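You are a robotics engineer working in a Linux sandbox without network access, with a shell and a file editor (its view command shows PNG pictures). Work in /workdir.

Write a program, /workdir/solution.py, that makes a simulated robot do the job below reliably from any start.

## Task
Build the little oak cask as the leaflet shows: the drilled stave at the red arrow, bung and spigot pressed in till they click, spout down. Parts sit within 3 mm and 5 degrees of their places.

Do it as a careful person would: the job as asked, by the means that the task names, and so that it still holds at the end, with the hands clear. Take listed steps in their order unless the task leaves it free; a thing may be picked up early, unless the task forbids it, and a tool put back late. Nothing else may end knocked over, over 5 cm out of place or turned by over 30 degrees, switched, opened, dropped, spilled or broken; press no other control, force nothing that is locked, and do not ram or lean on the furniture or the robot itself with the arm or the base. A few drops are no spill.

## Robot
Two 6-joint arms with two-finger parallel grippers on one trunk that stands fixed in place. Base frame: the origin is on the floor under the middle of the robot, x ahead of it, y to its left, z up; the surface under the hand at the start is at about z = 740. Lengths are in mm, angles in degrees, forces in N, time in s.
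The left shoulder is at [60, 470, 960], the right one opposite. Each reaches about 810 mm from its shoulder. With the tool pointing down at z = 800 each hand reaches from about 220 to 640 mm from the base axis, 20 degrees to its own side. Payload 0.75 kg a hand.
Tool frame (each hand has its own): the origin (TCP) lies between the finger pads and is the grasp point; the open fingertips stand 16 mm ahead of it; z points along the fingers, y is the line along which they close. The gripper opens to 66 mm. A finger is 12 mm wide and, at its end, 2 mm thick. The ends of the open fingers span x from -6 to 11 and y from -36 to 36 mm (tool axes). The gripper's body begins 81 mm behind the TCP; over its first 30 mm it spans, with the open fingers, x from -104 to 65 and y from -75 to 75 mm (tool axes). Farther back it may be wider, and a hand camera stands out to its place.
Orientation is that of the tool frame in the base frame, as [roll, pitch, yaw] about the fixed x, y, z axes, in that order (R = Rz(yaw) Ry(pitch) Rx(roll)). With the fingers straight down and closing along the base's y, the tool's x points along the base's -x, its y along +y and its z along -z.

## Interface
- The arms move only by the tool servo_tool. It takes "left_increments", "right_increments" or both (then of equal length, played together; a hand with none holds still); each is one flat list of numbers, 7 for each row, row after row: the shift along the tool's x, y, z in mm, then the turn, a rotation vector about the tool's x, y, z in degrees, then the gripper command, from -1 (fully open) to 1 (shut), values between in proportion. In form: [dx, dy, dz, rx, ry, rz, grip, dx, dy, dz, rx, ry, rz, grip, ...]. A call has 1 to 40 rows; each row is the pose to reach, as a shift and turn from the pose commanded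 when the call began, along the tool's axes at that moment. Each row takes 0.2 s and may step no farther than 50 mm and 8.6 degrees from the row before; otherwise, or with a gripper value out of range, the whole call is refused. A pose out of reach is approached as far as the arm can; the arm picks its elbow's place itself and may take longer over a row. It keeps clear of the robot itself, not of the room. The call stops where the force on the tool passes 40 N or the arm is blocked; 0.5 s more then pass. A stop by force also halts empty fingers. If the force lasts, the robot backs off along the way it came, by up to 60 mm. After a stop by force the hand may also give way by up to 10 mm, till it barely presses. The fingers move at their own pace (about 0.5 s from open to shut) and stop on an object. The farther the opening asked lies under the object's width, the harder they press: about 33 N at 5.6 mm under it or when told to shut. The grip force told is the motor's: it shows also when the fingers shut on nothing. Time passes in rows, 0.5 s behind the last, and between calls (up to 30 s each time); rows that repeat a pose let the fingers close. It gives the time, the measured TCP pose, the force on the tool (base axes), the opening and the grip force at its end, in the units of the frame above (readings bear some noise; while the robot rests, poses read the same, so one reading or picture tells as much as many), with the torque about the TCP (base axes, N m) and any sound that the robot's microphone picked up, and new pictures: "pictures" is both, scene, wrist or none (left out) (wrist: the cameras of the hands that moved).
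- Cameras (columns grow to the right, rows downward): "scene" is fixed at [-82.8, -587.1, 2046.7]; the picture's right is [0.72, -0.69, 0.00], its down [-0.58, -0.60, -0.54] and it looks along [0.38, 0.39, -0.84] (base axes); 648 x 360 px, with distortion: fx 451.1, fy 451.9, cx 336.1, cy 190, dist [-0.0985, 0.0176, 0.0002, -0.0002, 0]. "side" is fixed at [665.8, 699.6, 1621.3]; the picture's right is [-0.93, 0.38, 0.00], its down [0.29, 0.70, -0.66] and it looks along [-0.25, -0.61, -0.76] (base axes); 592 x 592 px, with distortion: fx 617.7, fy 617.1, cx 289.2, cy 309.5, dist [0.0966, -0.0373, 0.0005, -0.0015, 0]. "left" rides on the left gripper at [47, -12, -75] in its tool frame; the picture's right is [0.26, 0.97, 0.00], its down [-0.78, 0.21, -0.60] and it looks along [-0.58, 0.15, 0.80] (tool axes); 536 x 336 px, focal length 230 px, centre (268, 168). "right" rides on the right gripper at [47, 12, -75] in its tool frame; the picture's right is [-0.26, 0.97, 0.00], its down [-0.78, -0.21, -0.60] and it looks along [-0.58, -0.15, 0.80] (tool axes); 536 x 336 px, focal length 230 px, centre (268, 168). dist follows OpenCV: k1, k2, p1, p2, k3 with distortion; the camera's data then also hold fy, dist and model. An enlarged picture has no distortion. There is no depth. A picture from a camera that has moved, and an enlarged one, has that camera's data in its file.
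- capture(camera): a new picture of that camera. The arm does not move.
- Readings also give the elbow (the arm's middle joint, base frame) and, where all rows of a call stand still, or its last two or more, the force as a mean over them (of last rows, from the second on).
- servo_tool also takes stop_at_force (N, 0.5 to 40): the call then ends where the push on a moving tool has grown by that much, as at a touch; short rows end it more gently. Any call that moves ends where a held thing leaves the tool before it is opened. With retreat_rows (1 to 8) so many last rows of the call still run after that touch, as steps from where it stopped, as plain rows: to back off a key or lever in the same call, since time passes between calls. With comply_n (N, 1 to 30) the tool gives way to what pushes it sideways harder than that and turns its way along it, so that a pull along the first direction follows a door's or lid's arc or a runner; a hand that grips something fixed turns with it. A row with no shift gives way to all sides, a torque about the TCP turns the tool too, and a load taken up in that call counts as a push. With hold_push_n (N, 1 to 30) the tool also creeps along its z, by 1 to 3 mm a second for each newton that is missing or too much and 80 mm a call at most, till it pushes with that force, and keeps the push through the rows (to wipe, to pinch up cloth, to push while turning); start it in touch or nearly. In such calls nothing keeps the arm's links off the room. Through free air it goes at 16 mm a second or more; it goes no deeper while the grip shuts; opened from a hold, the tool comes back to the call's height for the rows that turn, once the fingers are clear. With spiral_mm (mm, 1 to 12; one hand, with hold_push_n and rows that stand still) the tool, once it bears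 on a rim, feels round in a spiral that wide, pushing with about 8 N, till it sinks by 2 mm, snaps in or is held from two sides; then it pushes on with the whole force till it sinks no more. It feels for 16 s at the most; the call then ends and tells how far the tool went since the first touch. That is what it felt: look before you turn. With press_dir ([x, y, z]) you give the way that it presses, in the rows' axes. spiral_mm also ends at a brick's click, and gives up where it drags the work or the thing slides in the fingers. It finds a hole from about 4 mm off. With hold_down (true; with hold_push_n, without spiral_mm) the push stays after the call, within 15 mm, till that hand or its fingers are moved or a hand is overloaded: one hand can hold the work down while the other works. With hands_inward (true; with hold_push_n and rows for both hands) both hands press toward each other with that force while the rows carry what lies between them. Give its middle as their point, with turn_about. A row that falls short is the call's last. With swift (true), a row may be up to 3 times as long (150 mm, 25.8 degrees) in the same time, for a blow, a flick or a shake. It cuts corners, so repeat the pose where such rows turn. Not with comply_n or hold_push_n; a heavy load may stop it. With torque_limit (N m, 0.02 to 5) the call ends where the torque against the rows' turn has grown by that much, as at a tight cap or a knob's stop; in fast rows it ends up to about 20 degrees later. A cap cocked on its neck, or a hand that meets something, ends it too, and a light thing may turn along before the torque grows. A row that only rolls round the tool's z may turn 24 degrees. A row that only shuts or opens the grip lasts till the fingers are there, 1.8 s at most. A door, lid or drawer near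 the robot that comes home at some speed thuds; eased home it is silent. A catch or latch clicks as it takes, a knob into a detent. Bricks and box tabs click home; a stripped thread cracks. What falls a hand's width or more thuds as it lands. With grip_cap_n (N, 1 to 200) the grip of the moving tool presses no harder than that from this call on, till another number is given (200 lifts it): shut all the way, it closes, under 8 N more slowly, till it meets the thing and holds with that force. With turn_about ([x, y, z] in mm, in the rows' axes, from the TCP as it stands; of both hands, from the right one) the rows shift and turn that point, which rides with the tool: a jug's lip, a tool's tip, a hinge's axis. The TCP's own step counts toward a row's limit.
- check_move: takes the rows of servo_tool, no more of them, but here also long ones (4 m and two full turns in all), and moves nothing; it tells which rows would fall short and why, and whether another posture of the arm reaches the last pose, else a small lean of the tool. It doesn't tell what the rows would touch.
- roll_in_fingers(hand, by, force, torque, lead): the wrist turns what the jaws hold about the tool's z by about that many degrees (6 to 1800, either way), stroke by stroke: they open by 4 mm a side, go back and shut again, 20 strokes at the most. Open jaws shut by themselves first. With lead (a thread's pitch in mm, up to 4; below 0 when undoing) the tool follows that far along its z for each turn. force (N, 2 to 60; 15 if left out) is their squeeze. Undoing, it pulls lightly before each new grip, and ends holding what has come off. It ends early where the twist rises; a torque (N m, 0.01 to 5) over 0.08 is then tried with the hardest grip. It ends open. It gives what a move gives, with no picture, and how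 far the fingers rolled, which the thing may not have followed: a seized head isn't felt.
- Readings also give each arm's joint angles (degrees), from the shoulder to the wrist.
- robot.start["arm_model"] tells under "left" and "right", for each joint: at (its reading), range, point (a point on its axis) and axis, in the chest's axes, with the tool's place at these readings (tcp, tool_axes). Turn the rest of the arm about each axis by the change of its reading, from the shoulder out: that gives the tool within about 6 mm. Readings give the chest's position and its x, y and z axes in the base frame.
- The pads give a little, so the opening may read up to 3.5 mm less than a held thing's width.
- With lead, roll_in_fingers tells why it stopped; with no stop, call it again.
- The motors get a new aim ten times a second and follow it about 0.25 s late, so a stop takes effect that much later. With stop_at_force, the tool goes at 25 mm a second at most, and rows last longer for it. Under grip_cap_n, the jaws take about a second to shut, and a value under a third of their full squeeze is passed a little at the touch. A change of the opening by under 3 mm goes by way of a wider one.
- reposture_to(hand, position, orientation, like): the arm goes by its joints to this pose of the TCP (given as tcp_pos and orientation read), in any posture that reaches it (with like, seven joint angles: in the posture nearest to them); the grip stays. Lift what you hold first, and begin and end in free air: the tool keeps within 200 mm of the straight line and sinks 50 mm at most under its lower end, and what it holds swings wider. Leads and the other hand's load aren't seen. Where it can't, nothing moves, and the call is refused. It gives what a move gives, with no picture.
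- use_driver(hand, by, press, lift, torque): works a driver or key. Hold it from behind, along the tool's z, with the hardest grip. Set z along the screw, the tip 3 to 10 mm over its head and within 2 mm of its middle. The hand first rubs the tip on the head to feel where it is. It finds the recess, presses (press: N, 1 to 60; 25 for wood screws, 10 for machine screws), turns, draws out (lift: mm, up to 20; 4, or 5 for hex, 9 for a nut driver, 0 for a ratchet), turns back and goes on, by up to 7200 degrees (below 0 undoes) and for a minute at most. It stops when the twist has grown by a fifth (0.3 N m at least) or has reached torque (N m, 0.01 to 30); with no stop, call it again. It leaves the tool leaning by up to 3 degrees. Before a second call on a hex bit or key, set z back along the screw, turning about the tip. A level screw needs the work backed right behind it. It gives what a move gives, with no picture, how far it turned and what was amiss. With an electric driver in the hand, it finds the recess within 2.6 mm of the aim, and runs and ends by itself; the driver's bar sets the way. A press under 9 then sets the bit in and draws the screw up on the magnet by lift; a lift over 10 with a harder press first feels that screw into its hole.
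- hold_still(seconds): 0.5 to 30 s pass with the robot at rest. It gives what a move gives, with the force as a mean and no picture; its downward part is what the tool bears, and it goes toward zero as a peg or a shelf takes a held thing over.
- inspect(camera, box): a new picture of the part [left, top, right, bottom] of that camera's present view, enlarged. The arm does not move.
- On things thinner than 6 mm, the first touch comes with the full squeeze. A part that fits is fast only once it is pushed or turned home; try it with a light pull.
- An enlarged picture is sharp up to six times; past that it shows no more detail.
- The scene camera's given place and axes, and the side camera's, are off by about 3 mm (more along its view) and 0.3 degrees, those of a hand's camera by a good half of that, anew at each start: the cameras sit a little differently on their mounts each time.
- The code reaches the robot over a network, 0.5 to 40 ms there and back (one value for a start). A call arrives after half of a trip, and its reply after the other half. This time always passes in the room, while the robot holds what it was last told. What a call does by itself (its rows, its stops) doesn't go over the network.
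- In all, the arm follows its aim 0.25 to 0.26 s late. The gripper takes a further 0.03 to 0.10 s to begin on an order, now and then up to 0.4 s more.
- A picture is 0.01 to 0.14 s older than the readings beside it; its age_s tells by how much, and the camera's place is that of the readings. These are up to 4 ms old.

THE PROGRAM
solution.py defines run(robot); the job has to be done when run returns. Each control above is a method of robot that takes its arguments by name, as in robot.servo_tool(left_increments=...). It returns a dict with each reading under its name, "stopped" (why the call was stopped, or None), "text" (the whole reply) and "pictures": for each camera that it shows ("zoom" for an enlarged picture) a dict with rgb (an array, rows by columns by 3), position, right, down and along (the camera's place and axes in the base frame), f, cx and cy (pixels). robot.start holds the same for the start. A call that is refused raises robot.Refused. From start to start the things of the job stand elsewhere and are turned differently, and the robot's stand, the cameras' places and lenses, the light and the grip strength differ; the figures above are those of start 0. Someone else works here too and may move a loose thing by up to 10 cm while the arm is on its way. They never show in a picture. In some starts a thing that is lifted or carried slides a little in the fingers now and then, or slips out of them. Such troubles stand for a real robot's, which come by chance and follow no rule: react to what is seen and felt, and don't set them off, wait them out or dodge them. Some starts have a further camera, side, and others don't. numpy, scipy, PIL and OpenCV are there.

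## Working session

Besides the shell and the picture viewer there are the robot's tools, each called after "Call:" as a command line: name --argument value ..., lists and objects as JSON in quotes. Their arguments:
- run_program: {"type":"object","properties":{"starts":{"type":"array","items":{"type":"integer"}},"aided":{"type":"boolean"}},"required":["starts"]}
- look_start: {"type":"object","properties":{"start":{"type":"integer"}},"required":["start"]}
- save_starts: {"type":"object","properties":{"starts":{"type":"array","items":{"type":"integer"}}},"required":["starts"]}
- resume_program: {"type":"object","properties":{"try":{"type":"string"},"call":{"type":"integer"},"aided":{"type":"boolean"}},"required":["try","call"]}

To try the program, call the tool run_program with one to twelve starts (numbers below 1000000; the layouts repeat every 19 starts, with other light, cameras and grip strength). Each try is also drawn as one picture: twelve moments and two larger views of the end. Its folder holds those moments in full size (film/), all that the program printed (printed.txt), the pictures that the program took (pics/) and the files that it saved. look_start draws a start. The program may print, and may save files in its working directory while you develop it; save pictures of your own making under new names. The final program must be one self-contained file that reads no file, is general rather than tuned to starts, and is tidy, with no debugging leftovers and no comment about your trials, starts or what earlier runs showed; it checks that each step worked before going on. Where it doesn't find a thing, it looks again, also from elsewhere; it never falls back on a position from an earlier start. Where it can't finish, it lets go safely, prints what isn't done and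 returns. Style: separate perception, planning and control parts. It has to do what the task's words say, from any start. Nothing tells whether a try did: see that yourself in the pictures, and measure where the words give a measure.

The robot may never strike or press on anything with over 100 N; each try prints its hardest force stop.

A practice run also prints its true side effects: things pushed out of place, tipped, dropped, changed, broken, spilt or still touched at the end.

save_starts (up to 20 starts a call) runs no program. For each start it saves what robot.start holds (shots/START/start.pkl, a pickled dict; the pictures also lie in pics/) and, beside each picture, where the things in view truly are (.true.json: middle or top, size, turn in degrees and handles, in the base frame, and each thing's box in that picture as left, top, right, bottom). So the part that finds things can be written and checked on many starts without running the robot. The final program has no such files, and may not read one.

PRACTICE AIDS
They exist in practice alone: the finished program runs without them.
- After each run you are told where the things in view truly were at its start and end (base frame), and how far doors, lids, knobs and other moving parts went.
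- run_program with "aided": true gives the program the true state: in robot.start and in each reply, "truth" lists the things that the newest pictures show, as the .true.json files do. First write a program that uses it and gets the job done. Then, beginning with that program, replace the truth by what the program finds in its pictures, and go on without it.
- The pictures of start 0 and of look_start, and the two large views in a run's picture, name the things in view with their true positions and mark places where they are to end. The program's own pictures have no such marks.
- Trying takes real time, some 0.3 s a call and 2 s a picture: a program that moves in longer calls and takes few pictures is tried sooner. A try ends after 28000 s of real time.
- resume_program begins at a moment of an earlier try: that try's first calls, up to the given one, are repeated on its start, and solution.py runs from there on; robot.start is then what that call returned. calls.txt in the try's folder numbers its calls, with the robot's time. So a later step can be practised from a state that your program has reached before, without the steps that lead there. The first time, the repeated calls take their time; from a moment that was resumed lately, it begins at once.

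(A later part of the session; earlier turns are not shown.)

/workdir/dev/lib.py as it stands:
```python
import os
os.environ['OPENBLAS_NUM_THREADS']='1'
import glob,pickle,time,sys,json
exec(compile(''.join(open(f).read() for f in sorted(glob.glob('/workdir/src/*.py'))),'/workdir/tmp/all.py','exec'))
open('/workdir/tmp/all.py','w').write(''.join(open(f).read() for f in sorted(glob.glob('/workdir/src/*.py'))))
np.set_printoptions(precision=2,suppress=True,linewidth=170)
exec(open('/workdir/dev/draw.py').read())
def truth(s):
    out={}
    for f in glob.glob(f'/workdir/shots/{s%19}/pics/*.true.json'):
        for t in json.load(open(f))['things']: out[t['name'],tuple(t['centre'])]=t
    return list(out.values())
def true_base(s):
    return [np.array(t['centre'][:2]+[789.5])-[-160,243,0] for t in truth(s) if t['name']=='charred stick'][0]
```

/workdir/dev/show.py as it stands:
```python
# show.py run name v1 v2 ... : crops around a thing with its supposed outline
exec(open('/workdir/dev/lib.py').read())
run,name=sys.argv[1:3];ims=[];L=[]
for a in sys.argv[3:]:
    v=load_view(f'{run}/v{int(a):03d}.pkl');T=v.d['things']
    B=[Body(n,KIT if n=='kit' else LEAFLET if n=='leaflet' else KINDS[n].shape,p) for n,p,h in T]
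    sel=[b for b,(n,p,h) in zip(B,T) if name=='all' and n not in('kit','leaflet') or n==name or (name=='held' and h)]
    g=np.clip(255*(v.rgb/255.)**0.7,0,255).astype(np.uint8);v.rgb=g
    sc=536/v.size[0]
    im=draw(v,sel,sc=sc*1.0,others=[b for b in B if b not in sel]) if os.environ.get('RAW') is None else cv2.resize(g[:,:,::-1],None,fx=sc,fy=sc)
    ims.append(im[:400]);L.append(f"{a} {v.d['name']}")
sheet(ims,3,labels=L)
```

View /workdir/tmp/m1.png

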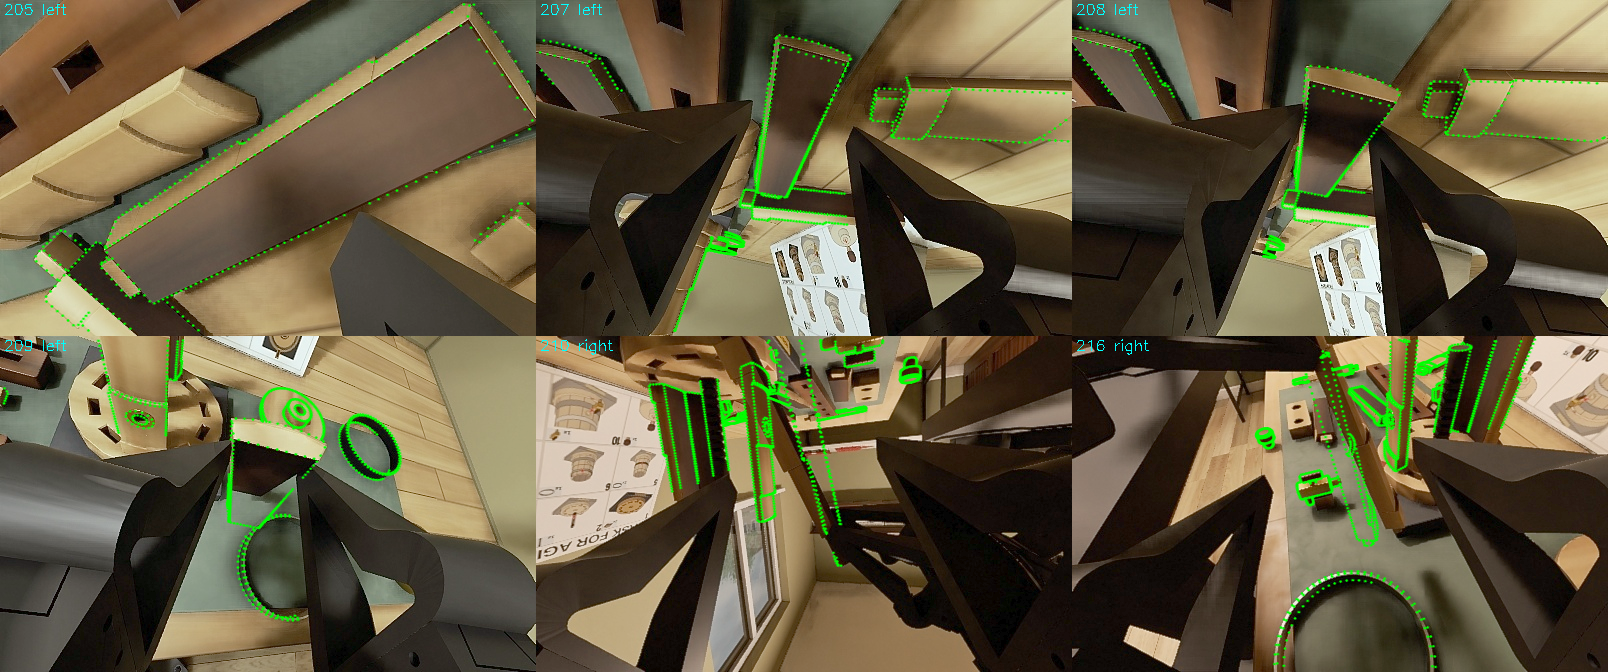

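View /workdir/tmp/m.png

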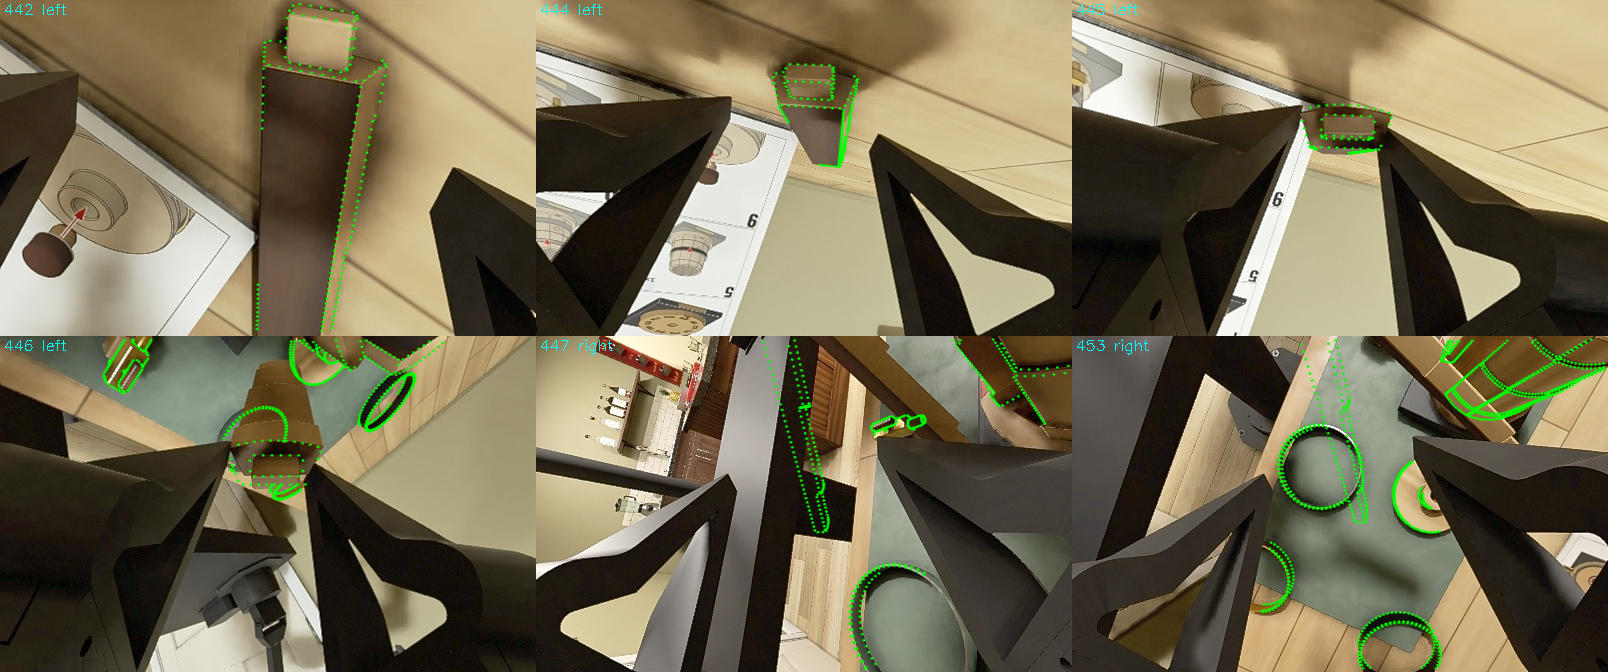

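```bash
cd /workdir; p(){ awk -v a=$2 -v b=$3 '$1>=a && $1<=b' runs/024_start$1/log.txt | cut -c1-170; }; p 51 442 470; echo; p 51 994 1024; echo; p 50 311 351
```

```text
 442  980.0   263   grip left 0.0 -> 15.7 F [-4.9, 2.8, 1.8]
 444  984.1   263   find_in_hand stave@[155. 198.   4.]
 445  984.1   264  v230 left f230 | kit 27/0.57/12 d1.3,0.2 | stave 34/0.66/34 d2.6,5.1
 445  984.1   264  == CK stave S(-36) seated 4
 445  984.1   265  pass_on stave@[155. 196.   3.] G(right,w12,o66,c0.6,f347,p[ -1.   0. 110.],y[-1. -0. -0.],z[ 0.    0.71 -0.71]) .
 447  993.0   265   find_in_hand stave@[-102.   65.  116.]
 447  993.0   265    v231 left f230 | kit 169/0.67/169 d0.7,0.1 | stave NO -9/0.15/-8
 448  993.0   266    v232 left f230 | kit 164/0.66/164 d0.4,0.0 | stave NO -9/0.16/-8
 450  997.7   267    v233 right f230 | kit 145/0.65/145 d1.3,0.1 | stave NO -11/0.20/-11 | stave NO -3/0.25/13
 451  997.7   267    v234 right f505 | kit 136/0.62/136 d0.8,0.2 | stave NO -26/0.15/-26
 453 1000.7   268    v235 right f230 | kit 204/0.68/204 d1.1,0.1 | stave NO -20/0.10/-20 | stave NO -9/0.22/1
 454 1000.7   268    v236 right f498 | kit 206/0.70/206 d0.5,0.1 | stave NO -28/0.09/-29
 456 1004.9   269    v237 right f230 | kit 287/0.68/287 d1.9,0.1 | stave NO -14/0.16/-15 | stave NO -2/0.26/3
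 457 1004.9   269    v238 right f593 | kit 169/0.62/169 d0.7,0.1 | stave NO -22/0.16/-25
 460 1013.1   270    v239 left f230 | kit 237/0.77/237 d0.9,0.1 | stave NO -13/0.10/-12
 462 1017.2   271    v240 right f230 | kit 162/0.66/162 d0.9,0.1 | stave NO -7/0.18/-7 | stave NO -5/0.19/-5
 463 1017.2   271    v241 right f750 | kit 28/0.78/29 d0.1,0.0 | stave NO -42/0.08/-42
 465 1022.4   272    v242 right f230 | kit 85/0.77/85 d2.3,0.3 | stave NO -29/0.08/-28 | stave NO -9/0.14/23
 466 1022.4   273    v243 right f486 | kit NO 0/0.00/0 | stave NO -29/0.11/-31
 468 1031.5   274    v244 right f230 | kit 52/0.63/52 d1.2,0.2 | stave NO -2/0.24/-2 | stave NO 10/0.41/1
 469 1031.5   274  PRINT Setback: the stave isn't where it was.
 469 1031.5   274  recover stave@[-169.  280.  179.]
 469 1031.5   274   find_in_hand stave@[-169.  280.  179.]
 469 1031.5   274    v245 right f743 | kit NO 0/0.00/0 | stave NO -27/0.13/-29
 470 1031.5   275    v246 left f230 | kit 233/0.77/233 d0.1,0.0 | stave NO -11/0.12/-10

 994 2278.7   638    v506 right f230 | kit 347/0.70/347 d0.8,0.1 | stave NO -7/0.23/-0 | stave NO -4/0.23/1
 996 2287.0   639    v507 right f230 | kit 152/0.77/152 d2.0,0.2 | stave NO 3/0.32/5 | stave NO 29/0.43/0
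 997 2287.0   639  v508 right f434 | kit 49/0.62/49 d0.7,0.1 | stave 32/0.42/3 d5.0,18.3
 997 2287.0   639  == CK stave S(-144) seated 10
 997 2287.0   641  pass_on stave@[ 73. 206.   1.] G(right,w9,o66,c1.7,f407,p[ -2.   0. 135.],y[-1. -0.  0.],z[ 0.   -0.26 -0.97]) .
1000 2302.0   642   find_in_hand stave@[-61. 158.  96.]
1000 2302.0   642    v509 left f230 | kit 60/0.49/61 d1.8,0.1 | stave NO -19/0.09/-17
1001 2302.0   643    v510 left f230 | kit 50/0.47/50 d0.8,0.2 | stave NO -22/0.08/-17
1003 2307.6   643    v511 right f230 | kit 213/0.63/213 d1.1,0.1 | stave NO -6/0.16/-4 | stave NO -5/0.16/-4
1004 2307.6   644    v512 right f788 | kit 98/0.60/98 d0.5,0.1 | stave NO -14/0.13/-18
1006 2311.1   645    v513 right f230 | kit 171/0.56/171 d1.1,0.1 | stave NO -9/0.08/-7 | stave NO -0/0.27/2
1007 2311.1   645    v514 right f666 | kit 150/0.66/150 d0.5,0.1 | stave NO -20/0.05/-20
1009 2318.8   646    v515 right f230 | kit 120/0.69/120 d0.8,0.2 | stave NO -33/0.07/-34 | stave NO -13/0.17/-4
1010 2318.8   646    v516 right f389 | kit 154/0.69/154 d0.9,0.1 | stave NO -40/0.03/-39
1013 2329.8   647    v517 left f230 | kit 90/0.55/90 d1.2,0.1 | stave NO -12/0.17/-13
1015 2335.1   648    v518 right f230 | kit 180/0.77/180 d0.6,0.1 | stave NO -15/0.14/-15 | stave NO 4/0.37/18
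1016 2335.1   648    v519 right f593 | kit 139/0.79/139 d0.4,0.1 | stave NO -28/0.10/-28
1018 2339.5   649    v520 right f230 | kit 239/0.76/239 d1.6,0.2 | stave NO -25/0.11/-24 | stave NO 11/0.39/2
1019 2339.5   649    v521 right f540 | kit 34/0.79/34 d0.1,0.0 | stave NO -36/0.09/-36
1022 2352.9   650    v522 right f230 | kit 45/0.63/45 d0.3,0.1 | stave NO -11/0.11/-10 | stave NO -10/0.13/-9
1023 2352.9   650  PRINT Setback: the stave isn't where it was.
1023 2352.9   650  recover stave@[-148.  262.  225.]
1023 2352.9   650   find_in_hand stave@[-148.  262.  225.]
1023 2352.9   650    v523 right f811 | kit NO 0/0.00/0 | stave NO -32/0.07/-31
1024 2352.9   651    v524 left f230 | kit 93/0.56/93 d0.4,0.1 | stave NO -12/0.17/-8

 311  615.0   145    add stave@[-47. 147. -13.]
 311  615.0   145  v164 side f1976 | kit 482/0.71/482 d0.0,0.0
 311  615.0   145  == CK stave S(72) seated 5
 311  615.0   148  check_on stave@[-47. 147. -13.]
 313  630.9   148   v165 left f230 | kit 255/0.63/255 d0.6,0.1 | stave 88/0.66/89 d1.2,2.6
 314  630.9   149   v166 left f362 | kit 144/0.59/144 d0.2,0.0 | stave 107/0.79/107 d0.2,0.2
 316  637.7   149   v167 left f230 | kit 178/0.62/178 d1.8,0.2 | stave 53/0.58/53 d0.8,1.1
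 317  637.7   151  take stave@[-46. 147. -13.] G(right,w17,o52,c8.0,f-1,p[6. 1. 1.],y[-0.7   0.7   0.14],z[-0.58 -0.67  0.47])
 317  637.7   151   v168 left f616 | kit 128/0.63/128 d0.4,0.1 | stave 100/0.65/100 d0.2,0.7
 320  651.2   152   v169 right f230 | kit 157/0.66/157 d1.9,0.2 | stave 53/0.74/53 d0.3,0.3
 322  653.0   152   v170 right f230 | kit 124/0.62/124 d1.5,0.1 | stave 46/0.71/46 d0.4,0.3
 325  658.9   152   grip right 0.0 -> 15.1 F [-2.8, -6.8, 4.1]
 327  663.2   152   find_in_hand stave@[-49. 140.  24.]
 328  663.2   153    v171 right f230 | kit 57/0.53/57 d1.4,0.2 | stave NO -7/0.18/-5
 330  670.1   154    v172 left f230 | kit 148/0.53/148 d0.7,0.2 | stave NO -5/0.24/-7 | stave NO -8/0.22/-4
 331  670.1   154    v173 left f400 | kit 71/0.44/71 d0.7,0.2 | stave NO -15/0.16/-20
 333  678.1   155    v174 left f230 | kit 133/0.56/133 d0.6,0.1 | stave NO 2/0.30/0 | stave NO -11/0.15/11
 334  678.1   156    v175 left f622 | kit 57/0.39/58 d0.7,0.1 | stave NO -11/0.22/1
 336  685.5   157    v176 left f230 | kit 126/0.62/126 d0.6,0.2 | stave NO -1/0.26/1 | stave NO -1/0.25/2
 337  685.5   157    v177 left f556 | kit 62/0.53/62 d0.6,0.1 | stave NO -8/0.20/-17
 340  696.5   158    v178 right f230 | kit 152/0.67/152 d1.3,0.1 | stave NO -5/0.21/-1
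 342  705.6   159    v179 left f230 | kit 223/0.70/223 d2.0,0.1 | stave NO -27/0.07/-30 | stave NO -35/0.02/3
 343  705.6   160    v180 left f454 | kit 44/0.81/44 d0.2,0.0 | stave NO -39/0.05/-37
 346  721.3   161    v181 left f230 | kit 74/0.79/74 d1.3,0.2 | stave NO -17/0.17/-15 | stave NO -13/0.19/0
 347  721.3   161    v182 left f515 | kit 11/0.98/11 d0.3,0.0 | stave NO -12/0.20/0
 349  724.7   162    v183 left f230 | kit 19/0.75/20 d0.1,0.0 | stave NO -36/0.06/-36 | stave NO -12/0.21/3
 350  724.7   162  PRINT Setback: the stave isn't where it was.
 350  724.7   162  recover stave@[-193. -237.  180.]
 350  724.7   162   find_in_hand stave@[-193. -237.  180.]
 350  724.7   162    v184 left f470 | kit NO 0/0.00/0 | stave NO -49/0.05/-52
 351  724.7   163    v185 right f230 | kit 98/0.67/98 d0.8,0.1 | stave NO -6/0.19/-3
```

```bash
cd /workdir; timeout 200 python -u dev/show.py runs/024_start51 held 230 231 233 240 508 509 511 515 518 && cp tmp/m.png tmp/m1.png; timeout 200 python -u dev/show.py runs/024_start50 all 168 170 171 172 176 179
```

```text
(no output)
```

View /workdir/tmp/m1.png

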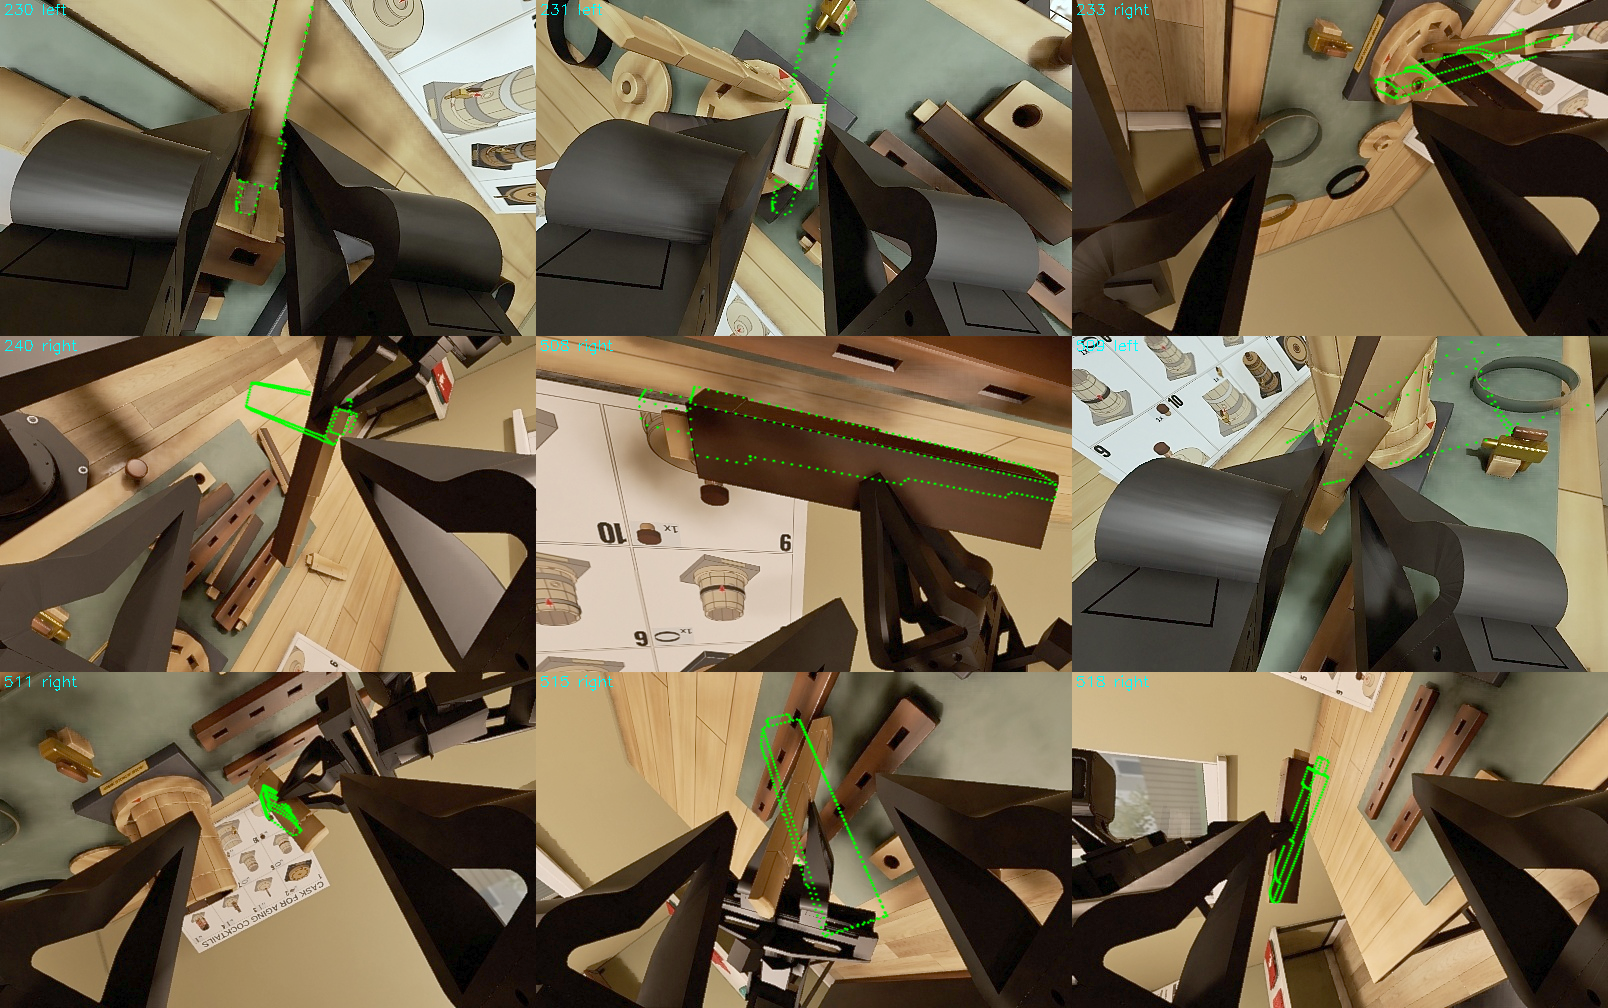

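View /workdir/tmp/m.png

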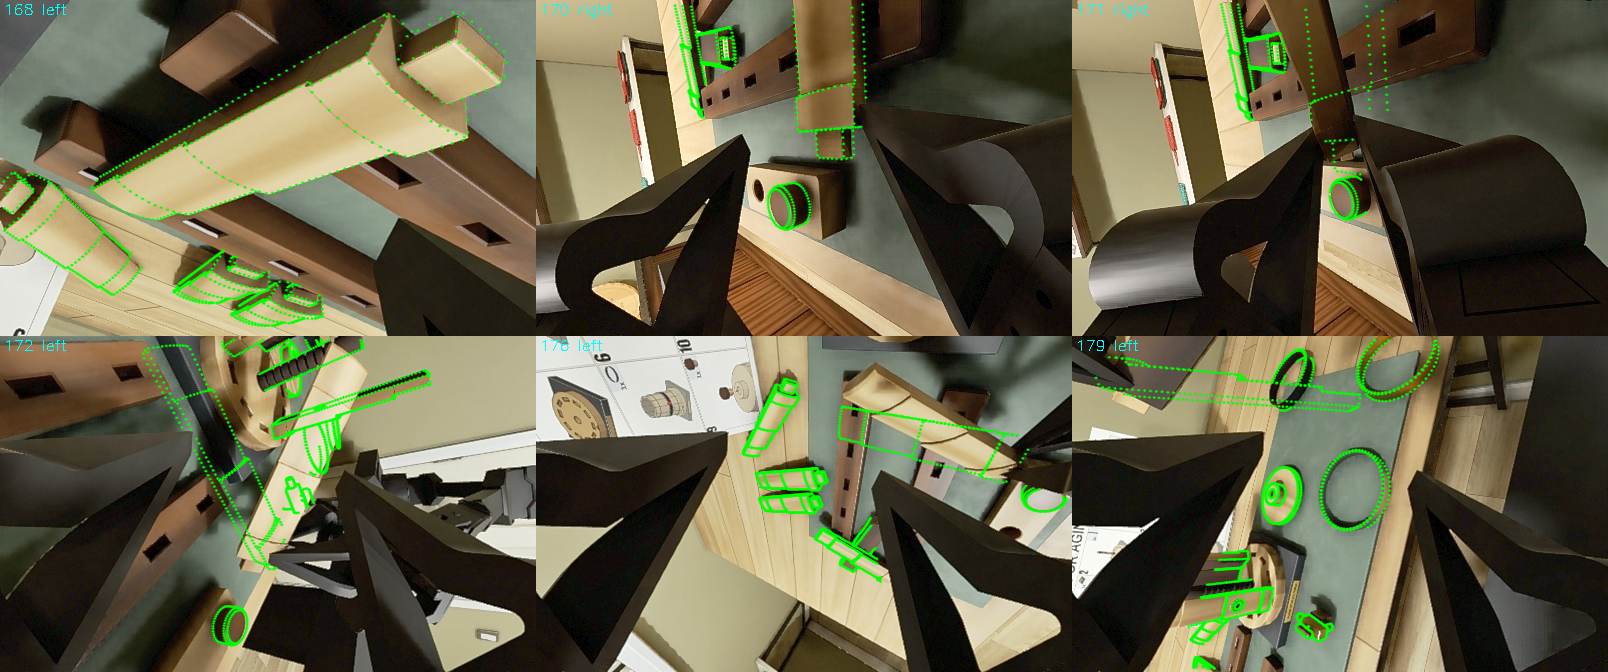

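```bash
cd /workdir; cat src/d_vision.py; sed -n 1,75p src/c_kit.py
```

```text
# ======================================================================================
# Perception: laying the edges of known shapes onto the edges in pictures.
# ======================================================================================

EDGE_BY_CHANCE, EDGE_TOLERANCE = 0.25, 0.8


class View:
    """A picture without distortion, and the pose of its camera (x right, y down, z ahead)."""

    def __init__(self, picture, at=None, occluders=()):
        self.rgb, self.focal = picture["rgb"], picture["f"]
        self.middle = np.array([picture["cx"], picture["cy"]]) - 0.5
        self.size = np.array(self.rgb.shape[1::-1])
        self.pose, self.occluders = at, list(occluders)
        if "dist" in picture:
            lens, ideal = (np.array([[self.focal, 0, self.middle[0]], [0, fy, self.middle[1]], [0, 0, 1]])
                           for fy in (picture["fy"], self.focal))
            self.rgb = cv2.undistort(self.rgb, lens, np.asarray(picture["dist"]), None, ideal)
        self._ridges = {}

    @cached_property
    def tensor(self):
        smooth = cv2.GaussianBlur(np.log(self.rgb.astype(np.float32) + 25), (0, 0), 0.9)
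        gx, gy = cv2.Scharr(smooth, -1, 1, 0) / 32, cv2.Scharr(smooth, -1, 0, 1) / 32
        return np.stack([dot(gx, gx), dot(gx, gy), dot(gy, gy)], -1)

    def seen_from(self, origin):
        """The same view, with its poses given in another frame."""
        other, back = copy.copy(self), inv(origin)
        other.pose, other._ridges = back @ self.pose, {}
        other.occluders = [body.moved(back) for body in self.occluders]
        return other

    @property
    def eye(self):
        return self.pose[:3, 3]

    def project(self, points):
        local = apply(inv(self.pose), points)
        return local[..., :2] / np.maximum(local[..., 2:], 1) * self.focal + self.middle

    def rays(self, pixels):
        flat = (np.asarray(pixels, float) - self.middle) / self.focal
        return unit(np.concatenate([flat, np.ones_like(flat[..., :1])], -1)) @ self.pose[:3, :3].T

    def shows(self, points, bodies=()):
        pixels = self.project(points)
        seen = (((pixels > 3) & (pixels < self.size - 4)).all(-1)
                & ((points - self.eye) @ self.pose[:3, 2] > 20))
        seen[seen] = ~(hidden_by(bodies, self.eye, points[seen])
                       | hidden_by(self.occluders, self.eye, points[seen], 1.0))
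        return seen

    @cached_property
    def middle_shade(self):
        """The green level that lies halfway between charred and bare oak."""
        return 0.45 * np.percentile(self.rgb[::4, ::4, 1], 92) + 1

    def lightness(self, pixels):
        """From -1 for dark to 1 for light."""
        u, v = np.round(pixels).astype(int).T
        return np.clip(2.5 * np.log((self.rgb[v, u, 1] + 1.0) / self.middle_shade), -1, 1)

    @staticmethod
    def _edge_strength(tensor, nx, ny):
        """The squared contrast across a line with this normal, and how like an edge it is (0 to 1)."""
        across = np.maximum(tensor[..., 0] * nx * nx + tensor[..., 1] * 2 * nx * ny
                            + tensor[..., 2] * ny * ny, 0)
        along = tensor[..., 0] + tensor[..., 2] - across
        return across, (across / (across + 6 * along + 0.03 ** 2)) ** 2

    def ridge_maps(self, blur):
        """For eight directions, how much more edge lies near each pixel than in its surroundings."""
        maps = []
        for nx, ny, _ in heading(22.5 * np.arange(8)).tolist():
            across, strength = self._edge_strength(self.tensor, nx, ny)
            strength *= across > cv2.blur(across, (5, 5))
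            ridge = cv2.GaussianBlur(strength, (0, 0), blur) - cv2.blur(strength, (int(8 * blur + 7) | 1,) * 2)
            maps.append(np.pad(ridge[1:-1, 1:-1], 1))
        return np.array(maps)

    def ridges(self, blur):
        if blur not in self._ridges:
            self._ridges[blur] = self.ridge_maps(blur).astype(np.float16)
        return self._ridges[blur]

    def edges_near(self, pixels, normals, reach):
        """The offsets and strengths of the edges that cross each pixel's normal."""
        offsets = np.arange(-reach, reach + 0.01, 0.75)
        grid = (pixels[:, None] + normals[:, None] * offsets[:, None]).astype(np.float32)
        tensor = cv2.remap(self.tensor, grid[..., 0], grid[..., 1], cv2.INTER_CUBIC)
        across, strength = self._edge_strength(tensor, normals[:, :1], normals[:, 1:])
        contrast = np.sqrt(across)
        before, at, after = contrast[:, :-2], contrast[:, 1:-1], contrast[:, 2:]
        fine = 0.5 * (before - after) / np.minimum(before - 2 * at + after, -1e-9)
        strength = np.clip(strength[:, 1:-1], 0, 1) * ((at > before) & (at >= after))
        best = np.argsort(-strength, 1)[:, :int(reach / 2) + 1]
        return (np.take_along_axis(offsets[1:-1] + 0.75 * np.clip(fine, -0.5, 0.5), best, 1),
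                np.take_along_axis(strength, best, 1))


class Outline:
    """The edge points of a body that a view should show, weighted by how sparse they are there."""

    def __init__(self, view, body, others):
        shape, self.view = body.shape, view
        chosen = shape.facing(apply(inv(body.pose), view.eye))
        chosen = chosen[view.shows(apply(body.pose, shape.points[chosen]), [body, *others])]
        self.points, self.tangents, self.centre = shape.points[chosen], shape.tangents[chosen], shape.centre
        pixels, normals, _ = self.linearise(body.pose)
        self.directions = np.round(np.arctan2(normals[:, 1], normals[:, 0]) / np.pi * 8).astype(int) % 8
        self.weights = 1 / cKDTree(pixels).query_ball_point(pixels, 2.5, return_length=True)

    def linearise(self, at):
        """The points' pixels, their edges' normals, and how a twist moves them along those."""
        view, points = self.view, apply(at, self.points)
        pixels = view.project(points)
        along = unit(view.project(points + 0.1 * self.tangents @ at[:3, :3].T) - pixels)
        normals = along[:, ::-1] * [-1, 1]
        depth = np.maximum((points - view.eye) @ view.pose[:3, 2:3], 1)
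        slopes = (np.c_[normals * view.focal, -dot(normals, pixels - view.middle)] / depth
                  @ view.pose[:3, :3].T)
        return pixels, normals, np.c_[slopes, np.radians(np.cross(points - apply(at, self.centre), slopes))]

    def ridge_score(self, poses, blur, most=250):
        step = len(self.points) // most + 1
        local = apply((inv(self.view.pose) @ poses).astype(np.float32), self.points[::step])
        pixels = local[..., :2] * (self.view.focal / np.maximum(local[..., 2:], 1)) + (self.view.middle + 0.5)
        pixels = np.clip(pixels, 0, self.view.size - 1).astype(np.int32)
        found = self.view.ridges(blur)[self.directions[::step], pixels[..., 1], pixels[..., 0]]
        return found.astype(np.float32) @ self.weights[::step] * step


@dataclass
class Fit:
    """A pose found for a body. score grows with the edges met; share is the part met of those in sight."""
    pose: np.ndarray
    spread: np.ndarray
    score: float = 0.0
    share: float = 0.0
    in_sight: float = 0.0
    lead: float = 0.0


def outlines_of(views, body, others):
    return [o for o in (Outline(view, body, others) for view in views) if len(o.points)]


def refine(views, body, spread, others, reaches=(7, 3.5)):
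    """Draw a body onto the nearest edges in the views; spread is the doubt in its pose."""
    return draw_in(outlines_of(views, body, others), body, body.pose, spread, reaches)


def draw_in(outlines, body, start, spread, reaches=(7, 3.5)):
    if not outlines:
        return Fit(start, spread)
    shape, at, stiffness, tolerance = body.shape, start, np.linalg.inv(spread), EDGE_TOLERANCE
    for reach in reaches:
        rows = []
        for outline in outlines:
            pixels, normals, slopes = outline.linearise(at)
            rows.append((slopes, *outline.view.edges_near(pixels, normals, reach), outline.weights))
        slopes, offsets, strengths, weights = map(np.concatenate, zip(*rows))
        so_far, twist = shape.twist(body.pose, at), np.zeros(6)
        for width in np.geomspace(max(reach / 2.5, tolerance), tolerance, 7):
            match = strengths * np.exp(-0.5 * ((offsets - (slopes @ twist)[:, None]) / width) ** 2)
            match *= (weights / (match.sum(1) + 0.15) / (2 * width ** 2))[:, None]
            information = (slopes.T * match.sum(1)) @ slopes + stiffness
            twist = np.linalg.solve(information, slopes.T @ dot(match, offsets) - stiffness @ so_far)
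        at = shape.nudged(at, twist)
    met = (strengths * np.exp(-0.5 * ((offsets - (slopes @ twist)[:, None]) / (1.25 * tolerance)) ** 2)).max(1)
    surprise = (so_far + twist) @ stiffness @ (so_far + twist) / 2
    return Fit(at, np.linalg.inv(information), weights @ (met - EDGE_BY_CHANCE) - surprise / 2,
               weights @ met / weights.sum(), weights.sum())


def locate(views, body, spread, others=(), tries=4, samples=2000, enough=(np.inf, 1)):
    """The best pose of a body within its doubt; lead tells how far it beats any other pose.

    No other pose is sought if the nearest edges give a score and a share that are enough.
    """
    shape, outlines = body.shape, outlines_of(views, body, others)
    nearest = draw_in(outlines, body, body.pose, spread)
    if not outlines or (nearest.score > enough[0] and nearest.share > enough[1]):
        return replace(nearest, lead=nearest.score)
    slopes = np.vstack([outline.linearise(body.pose)[2] for outline in outlines])
    slopes = np.linalg.qr(slopes, mode="r") / np.sqrt(len(slopes))
    root = np.linalg.cholesky(spread)
    _, pixel_doubts, axes = np.linalg.svd(slopes @ root)
    root = root @ axes[:len(pixel_doubts)].T
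    fits = [nearest]
    if pixel_doubts[0] > 0.8:
        random = np.random.default_rng(0)
        count = int(min(samples, 60 * np.prod(1 + pixel_doubts)))
        draws, step = np.zeros((1, len(pixel_doubts))), 1.3 * np.ones(len(pixel_doubts))
        for fineness in (1, 0.4, 0.15):
            draws = np.vstack([draws, draws[random.integers(len(draws), size=count)]
                               + step * random.normal(size=(count, len(step)))])
            blur = min((1, 2, 4), key=lambda b: abs(b - fineness * (0.5 + pixel_doubts[0] / 4)))
            poses = shape.nudged(body.pose, draws @ root.T)
            scores = (sum(outline.ridge_score(poses, blur) for outline in outlines) * (1 + blur)
                      - dot(draws, draws) / 4)
            draws = draws[distinct(draws * pixel_doubts, scores, 1.5, 16)]
            step, count = np.minimum(0.6, 1.2 * blur / pixel_doubts), count // 2 + 50
        fits += [draw_in(outlines, body, start, spread) for start in shape.nudged(body.pose, draws[:tries] @ root.T)]
    best = max(fits, key=lambda fit: fit.score)
    lead = best.score - max([0, *[fit.score for fit in fits if norm(slopes @ shape.twist(best.pose, fit.pose)) > 2]])
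    if norm(slopes @ shape.twist(body.pose, best.pose)) > 8:
        outlines = outlines_of(views, Body(body.name, shape, best.pose), others)
    return replace(draw_in(outlines, body, best.pose, spread, (3.5,)), lead=lead)


def distinct(places, scores, apart, most):
    """The indices of the best-scored places, leaving out any that lie near a better one."""
    chosen, left = [], np.argsort(-scores)
    while len(left) and len(chosen) < most:
        chosen.append(left[0])
        left = left[norm(places[left] - places[left[0]]) > apart]
    return chosen


# ======================================================================================
# The shapes of the kit and of the robot.
# ======================================================================================

# The kit's own frame has its origin in the middle of the base, just under the slots' chamfers.
BASE_TOP, MAT_LEVEL, TABLE_LEVEL, TABLE_EDGE = 0.7, -39.3, -49.3, -239.7
SLOT_RADIUS, TAP_SLOT = 52.6, 180
STAVE_HEIGHT, TENON_LENGTH, STAVE_INSIDE = 150, 14, -7.1
STAVE_STEPS = ((62.8, 0, 17), (60.2, 17, 73), (57.6, 73, 123.3), (55, 123.3, 150))
TAP_HOLE = np.array([7.6, 0, 54.6])
RACK_SLOTS = np.array([[x, 244.5 + 54 * k, -21.8] for x in (-69.9, 35.2) for k in range(-2, 3)])
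STICK_HOLDER, SPIGOT_REST = np.array([-160, 243, -36.0]), np.array([-134.4, 0, -10.1])


def kit_shapes():
    """The kit as the cameras see it; the base, racks and holders alone; the mat and the table alone."""
    slot = rectangle(3.75, 9.25, 0) + SLOT_RADIUS * X
    marks = [(apply(turn(36 * k * Z), slot), Z) for k in range(10)]
    marks += [(circle(9.4, 0, 16), Z), (np.array([[-62, 0, 0], [-72, 9.5, 0], [-72, -9.5, 0]]), Z),
              (rectangle(154.2, 409.7, MAT_LEVEL) - 45.5 * X, Z), (circle(8.8, -17.8, 16) + [-160, 187.1, 0], Z)]
    solids = [lathe([(71.9, 0), (71.9, -19.8)], 20, 9), box(-79.6, 79.6, -79.6, 79.6, MAT_LEVEL, -19.8),
              box(-180, -140, 165.2, 265, MAT_LEVEL, -17.8), box(-159.3, -135.5, -11.8, 11.8, MAT_LEVEL, -17.8)]
    solids += [box(x - 17.9, x + 17.9, 109.4, 378.9, MAT_LEVEL, -21.8) for x in set(RACK_SLOTS[:, 0])]
    marks += [(rectangle(4, 9.7, 0) + slot, Z) for slot in RACK_SLOTS]
    marks += [(np.array([[TABLE_EDGE, y, TABLE_LEVEL] for y in (-440, 440)]), np.array([Z, -Z]))]
    blocks = [box(-199.7, 108.7, -409.7, 409.7, TABLE_LEVEL, MAT_LEVEL),
              box(TABLE_EDGE, 600, -900, 900, TABLE_LEVEL - 40, TABLE_LEVEL)]
    return Shape(solids, marks, blocks, 4), Shape(blocks=solids), Shape(blocks=blocks)


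def leaflet_shape():
    """An A3 sheet that leans back on its stand; the origin is the middle of its lower edge."""
    sheet = apply(turn(30 * Y), box(0, 2, -210, 210, 0, 297))
    stand = np.vstack([apply(turn(30 * Y), box(4, 5, -190, 190, 10, 200)), box(10, 190, -200, 200, 0, 1)])
    return Shape([sheet], blocks=[stand], spacing=10)


def tap_hole_marks():
    return [(apply(pose([x, 0, TAP_HOLE[2]], rot(90 * Y)), circle(radius, 0, 14)), np.sign(x) * X)
            for x, radius in ((STAVE_INSIDE, 5.5), (TAP_HOLE[0], 5.1), (TAP_HOLE[0], 9.5))]


def stave_shape(marks=()):
    """x points out of the cask and z up; the origin is in the shoulder, over the tenon."""
    solids = [box(-3.5, 3.5, -9, 9, -TENON_LENGTH, 0)]
    for radius, low, high in STAVE_STEPS:
        section = np.vstack([radius * heading(np.linspace(-17.4, 17.4, 7)) - SLOT_RADIUS * X,
                             [[STAVE_INSIDE, -14.2, 0], [STAVE_INSIDE, 14.2, 0]]])
        solids.append(np.vstack([section + low * Z, section + high * Z]))
    middle = np.array([[0, y, z] for y in (-7, 7) for z in (10, 35, 80, 110, 140)])
    return Shape(solids, marks, bulk=[np.vstack(solids[1:]), solids[0]],
                 patches=[(middle + STAVE_INSIDE * X, -X, -0.5), (middle + 5 * X, X, 0.3)])


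def stick_shape():
    """The origin is in the foot; the top end has no grooves."""
    return Shape([lathe([(8.6, 0), (8.6, 120)], 20)], spacing=2.5,
                 patches=[(circle(8.6, z, 6), circle(1, 0, 6), -0.4) for z in range(25, 120, 20)])


def hoop_shape(radius, height, wall=2.1):
    """The origin is in the middle of the lower rim."""
    pieces = [np.array([r * heading(15.0 * (k + j)) + z * Z for r in (radius - wall + 0.5, radius - 0.1)
                        for j in (0, 1) for z in (0, height)]) for k in range(24)]
    outward = circle(1, 0, 60, 3)
    rims = [(circle(radius, height, 60), Z), (circle(radius - wall, height, 60), Z),
            (circle(radius, 0, 60), outward), (circle(radius - wall, 0, 60), -outward)]
    return Shape(marks=rims, blocks=pieces, spacing=7, bulk=[np.vstack(pieces[k:k + 2]) for k in range(0, 24, 2)])


def lid_shape():
    """The origin is in the underside of the rim."""
    return Shape([lathe([(43, -8), (43, 0)], 32), lathe([(55.2, 0), (55.2, 7.3)], 40),
```

```bash
cd /workdir; grep -nE "^def |^class |^    def " src/a_geom.py src/c_kit.py src/g1_plan.py src/h_control.py | cut -c1-150; grep -n "^PAD\|PAD =" src/*.py; cat dev/sub.py; sed -n '/def load_view/,/^def /p' dev/draw.py
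```

```text
src/a_geom.py:21:def norm(v):
src/a_geom.py:25:def dot(a, b):
src/a_geom.py:29:def unit(v):
src/a_geom.py:34:def rot(vector):
src/a_geom.py:40:def rotvec(matrix):
src/a_geom.py:45:def pose(position=(0, 0, 0), rotation=np.eye(3)):
src/a_geom.py:53:def turn(vector):
src/a_geom.py:57:def frame(position, z, y):
src/a_geom.py:64:def inv(p):
src/a_geom.py:69:def apply(p, points):
src/a_geom.py:76:def nudged(p, twist):
src/a_geom.py:81:def twist_between(a, b):
src/a_geom.py:85:def gap(a, b):
src/a_geom.py:91:def angle(a, b):
src/a_geom.py:95:def heading(degrees):
src/a_geom.py:100:def azimuth(v):
src/a_geom.py:104:def box(x0, x1, y0, y1, z0, z1):
src/a_geom.py:108:def rounded_box(radius, *sides):
src/a_geom.py:114:def circle(radius, z, sides=24, start=0.0):
src/a_geom.py:118:def lathe(profile, sides=24, start=0.0):
src/a_geom.py:123:def ball(centre, radius):
src/a_geom.py:127:def rectangle(half_x, half_y, z):
src/a_geom.py:132:class Solid:
src/a_geom.py:135:    def __init__(self, corners):
src/a_geom.py:150:    def skin(self):
src/a_geom.py:160:    def distance(self, points):
src/a_geom.py:165:    def hides(self, eyes, points, slack):
src/a_geom.py:178:def passes_near(starts, ends, centre, radius):
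src/a_geom.py:185:class Shape:
src/a_geom.py:194:    def __init__(self, solids=(), marks=(), blocks=(), spacing=3.0, bulk=(), patches=()):
src/a_geom.py:216:    def _sample(lines, spacing):
src/a_geom.py:226:    def _ends_face(self, points, normal, other):
src/a_geom.py:234:    def joined(self, bodies):
src/a_geom.py:245:    def facing(self, eye):
src/a_geom.py:251:    def distance(self, points):
src/a_geom.py:254:    def nudged(self, at, twist):
src/a_geom.py:258:    def twist(self, a, b):
src/a_geom.py:262:class Body:
src/a_geom.py:265:    def __init__(self, name, shape, at, margin=0.0):
src/a_geom.py:269:    def centre(self):
src/a_geom.py:272:    def moved(self, by):
src/a_geom.py:275:    def grown(self, margin):
src/a_geom.py:278:    def hides(self, eyes, points, slack=0.0):
src/a_geom.py:288:    def distance(self, points):
src/a_geom.py:292:def hidden_by(bodies, eyes, points, slack=-0.15):
src/c_kit.py:17:def kit_shapes():
src/c_kit.py:33:def leaflet_shape():
src/c_kit.py:40:def tap_hole_marks():
src/c_kit.py:45:def stave_shape(marks=()):
src/c_kit.py:57:def stick_shape():
src/c_kit.py:63:def hoop_shape(radius, height, wall=2.1):
src/c_kit.py:73:def lid_shape():
src/c_kit.py:79:def bung_shape():
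src/c_kit.py:87:def spigot_shape():
src/c_kit.py:96:def finger_solid(side, *sections):
src/c_kit.py:101:def finger_shape(side):
src/c_kit.py:107:def open_fingers_shape():
src/c_kit.py:109:    def both(*sections):
src/g1_plan.py:14:def clearance(shape, poses, obstacles, far=FAR):
src/g1_plan.py:34:def hand_clearance(tools, opening, obstacles):
src/g1_plan.py:41:class Planner:
src/g1_plan.py:42:    def __init__(self, world):
src/g1_plan.py:47:    def room(self, without=()):
src/g1_plan.py:53:    def other_arm(self, hand):
src/g1_plan.py:57:    def surroundings(self, hand):
src/g1_plan.py:60:    def forearms(self, hand, joints):
src/g1_plan.py:63:    def arm_clearance(self, hand, joints, obstacles, opening=None, laden=True):
src/g1_plan.py:74:    def headroom(self, hand, joints):
src/g1_plan.py:81:    def line(self, hand, tools):
src/g1_plan.py:92:    def route(self, hand, goal, opening=None):
src/g1_plan.py:134:    def way_out(self, hand, count=60):
src/g1_plan.py:143:    def viewpoint(self, hand, points, known, scenery, obstacles, distances, elevations, opening=FULL_OPENING):
src/g1_plan.py:179:def bearing_information(eyes, points):
src/h_control.py:13:class Lag:
src/h_control.py:16:    def __init__(self):
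src/h_control.py:20:    def lead(self, ways):
src/h_control.py:23:    def learn(self, lead, steps):
src/h_control.py:34:class Setback(Exception):
src/h_control.py:38:class Lost(Setback):
src/h_control.py:39:    def __init__(self, thing, what="isn't where it was"):
src/h_control.py:44:class Driver:
src/h_control.py:47:    def __init__(self, robot, world):
src/h_control.py:55:    def _listen(self, reply):
src/h_control.py:60:    def _take(self, reply):
src/h_control.py:64:    def _lose_aim(self, hand):
src/h_control.py:67:    def _check_hold(self):
src/h_control.py:75:    def regain_aim(self, hand):
src/h_control.py:86:    def _play(self, hand, aims, most_lag=np.inf):
src/h_control.py:103:    def _in_rows(self, hand, path, leads, pace):
src/h_control.py:119:    def follow(self, hand, path, pace=38.0, opening=None, in_touch=False):
src/h_control.py:131:    def grip(self, hand, opening):
src/h_control.py:136:    def force(self, hand):
src/h_control.py:139:    def _shift_aim(self, hand, aim, step):
src/h_control.py:142:    def ease(self, hand):
src/h_control.py:146:    def slopes(self, hand, point):
src/h_control.py:151:    def give(self, hand, point, force):
src/h_control.py:155:    def lean(self, hand, tool, point, force):
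src/h_control.py:161:    def outlook(self, camera):
src/h_control.py:165:    def picture(self, camera, around=None):
src/h_control.py:178:class Mover(Driver):
src/h_control.py:181:    def __init__(self, robot, planner):
src/h_control.py:185:    def go(self, hand, joints, opening=None):
src/h_control.py:196:    def make_way(self, hand):
src/h_control.py:200:    def _get_clear(self, hand):
src/h_control.py:204:    def _send_other_home(self, hand):
src/h_control.py:211:    def travel(self, hand, route, opening=None):
src/h_control.py:218:    def go_to(self, hand, tool, opening=None):
src/h_control.py:224:    def is_parked(self, hand):
src/h_control.py:227:    def park(self, hand):
src/h_control.py:231:    def make_room(self, hand, *tools):
src/h_control.py:237:    def slide(self, hand, *tools, pace=12.0, **options):
src/h_control.py:245:    def back_off(self, hand, way):
src/h_control.py:253:    def land(self, hand, start, tool):
src/c_kit.py:119:PAD, FINGERTIPS = np.array([2.5, 0, 6]), box(-1, 8.8, -1.8, 1.8, 15.5, 15.5)
def sub(f,a,b,n=1):
    f='/workdir/'+f;s=open(f).read();assert s.count(a)>=1,(f,a);open(f,'w').write(s.replace(a,b,n))
def load_view(f):
    d=pickle.load(open(f,'rb'))
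    v=View(dict(rgb=cv2.imdecode(d['rgb'],1),f=d['f'],cx=d['c'][0],cy=d['c'][1]),d['pose'],[Body(n,{'palm':PALM,'limb':LIMB,**FINGERS}[k],p) for n,k,p in d['occ']]);v.d=d;return v
def plot(series,size=(330,260)):
```

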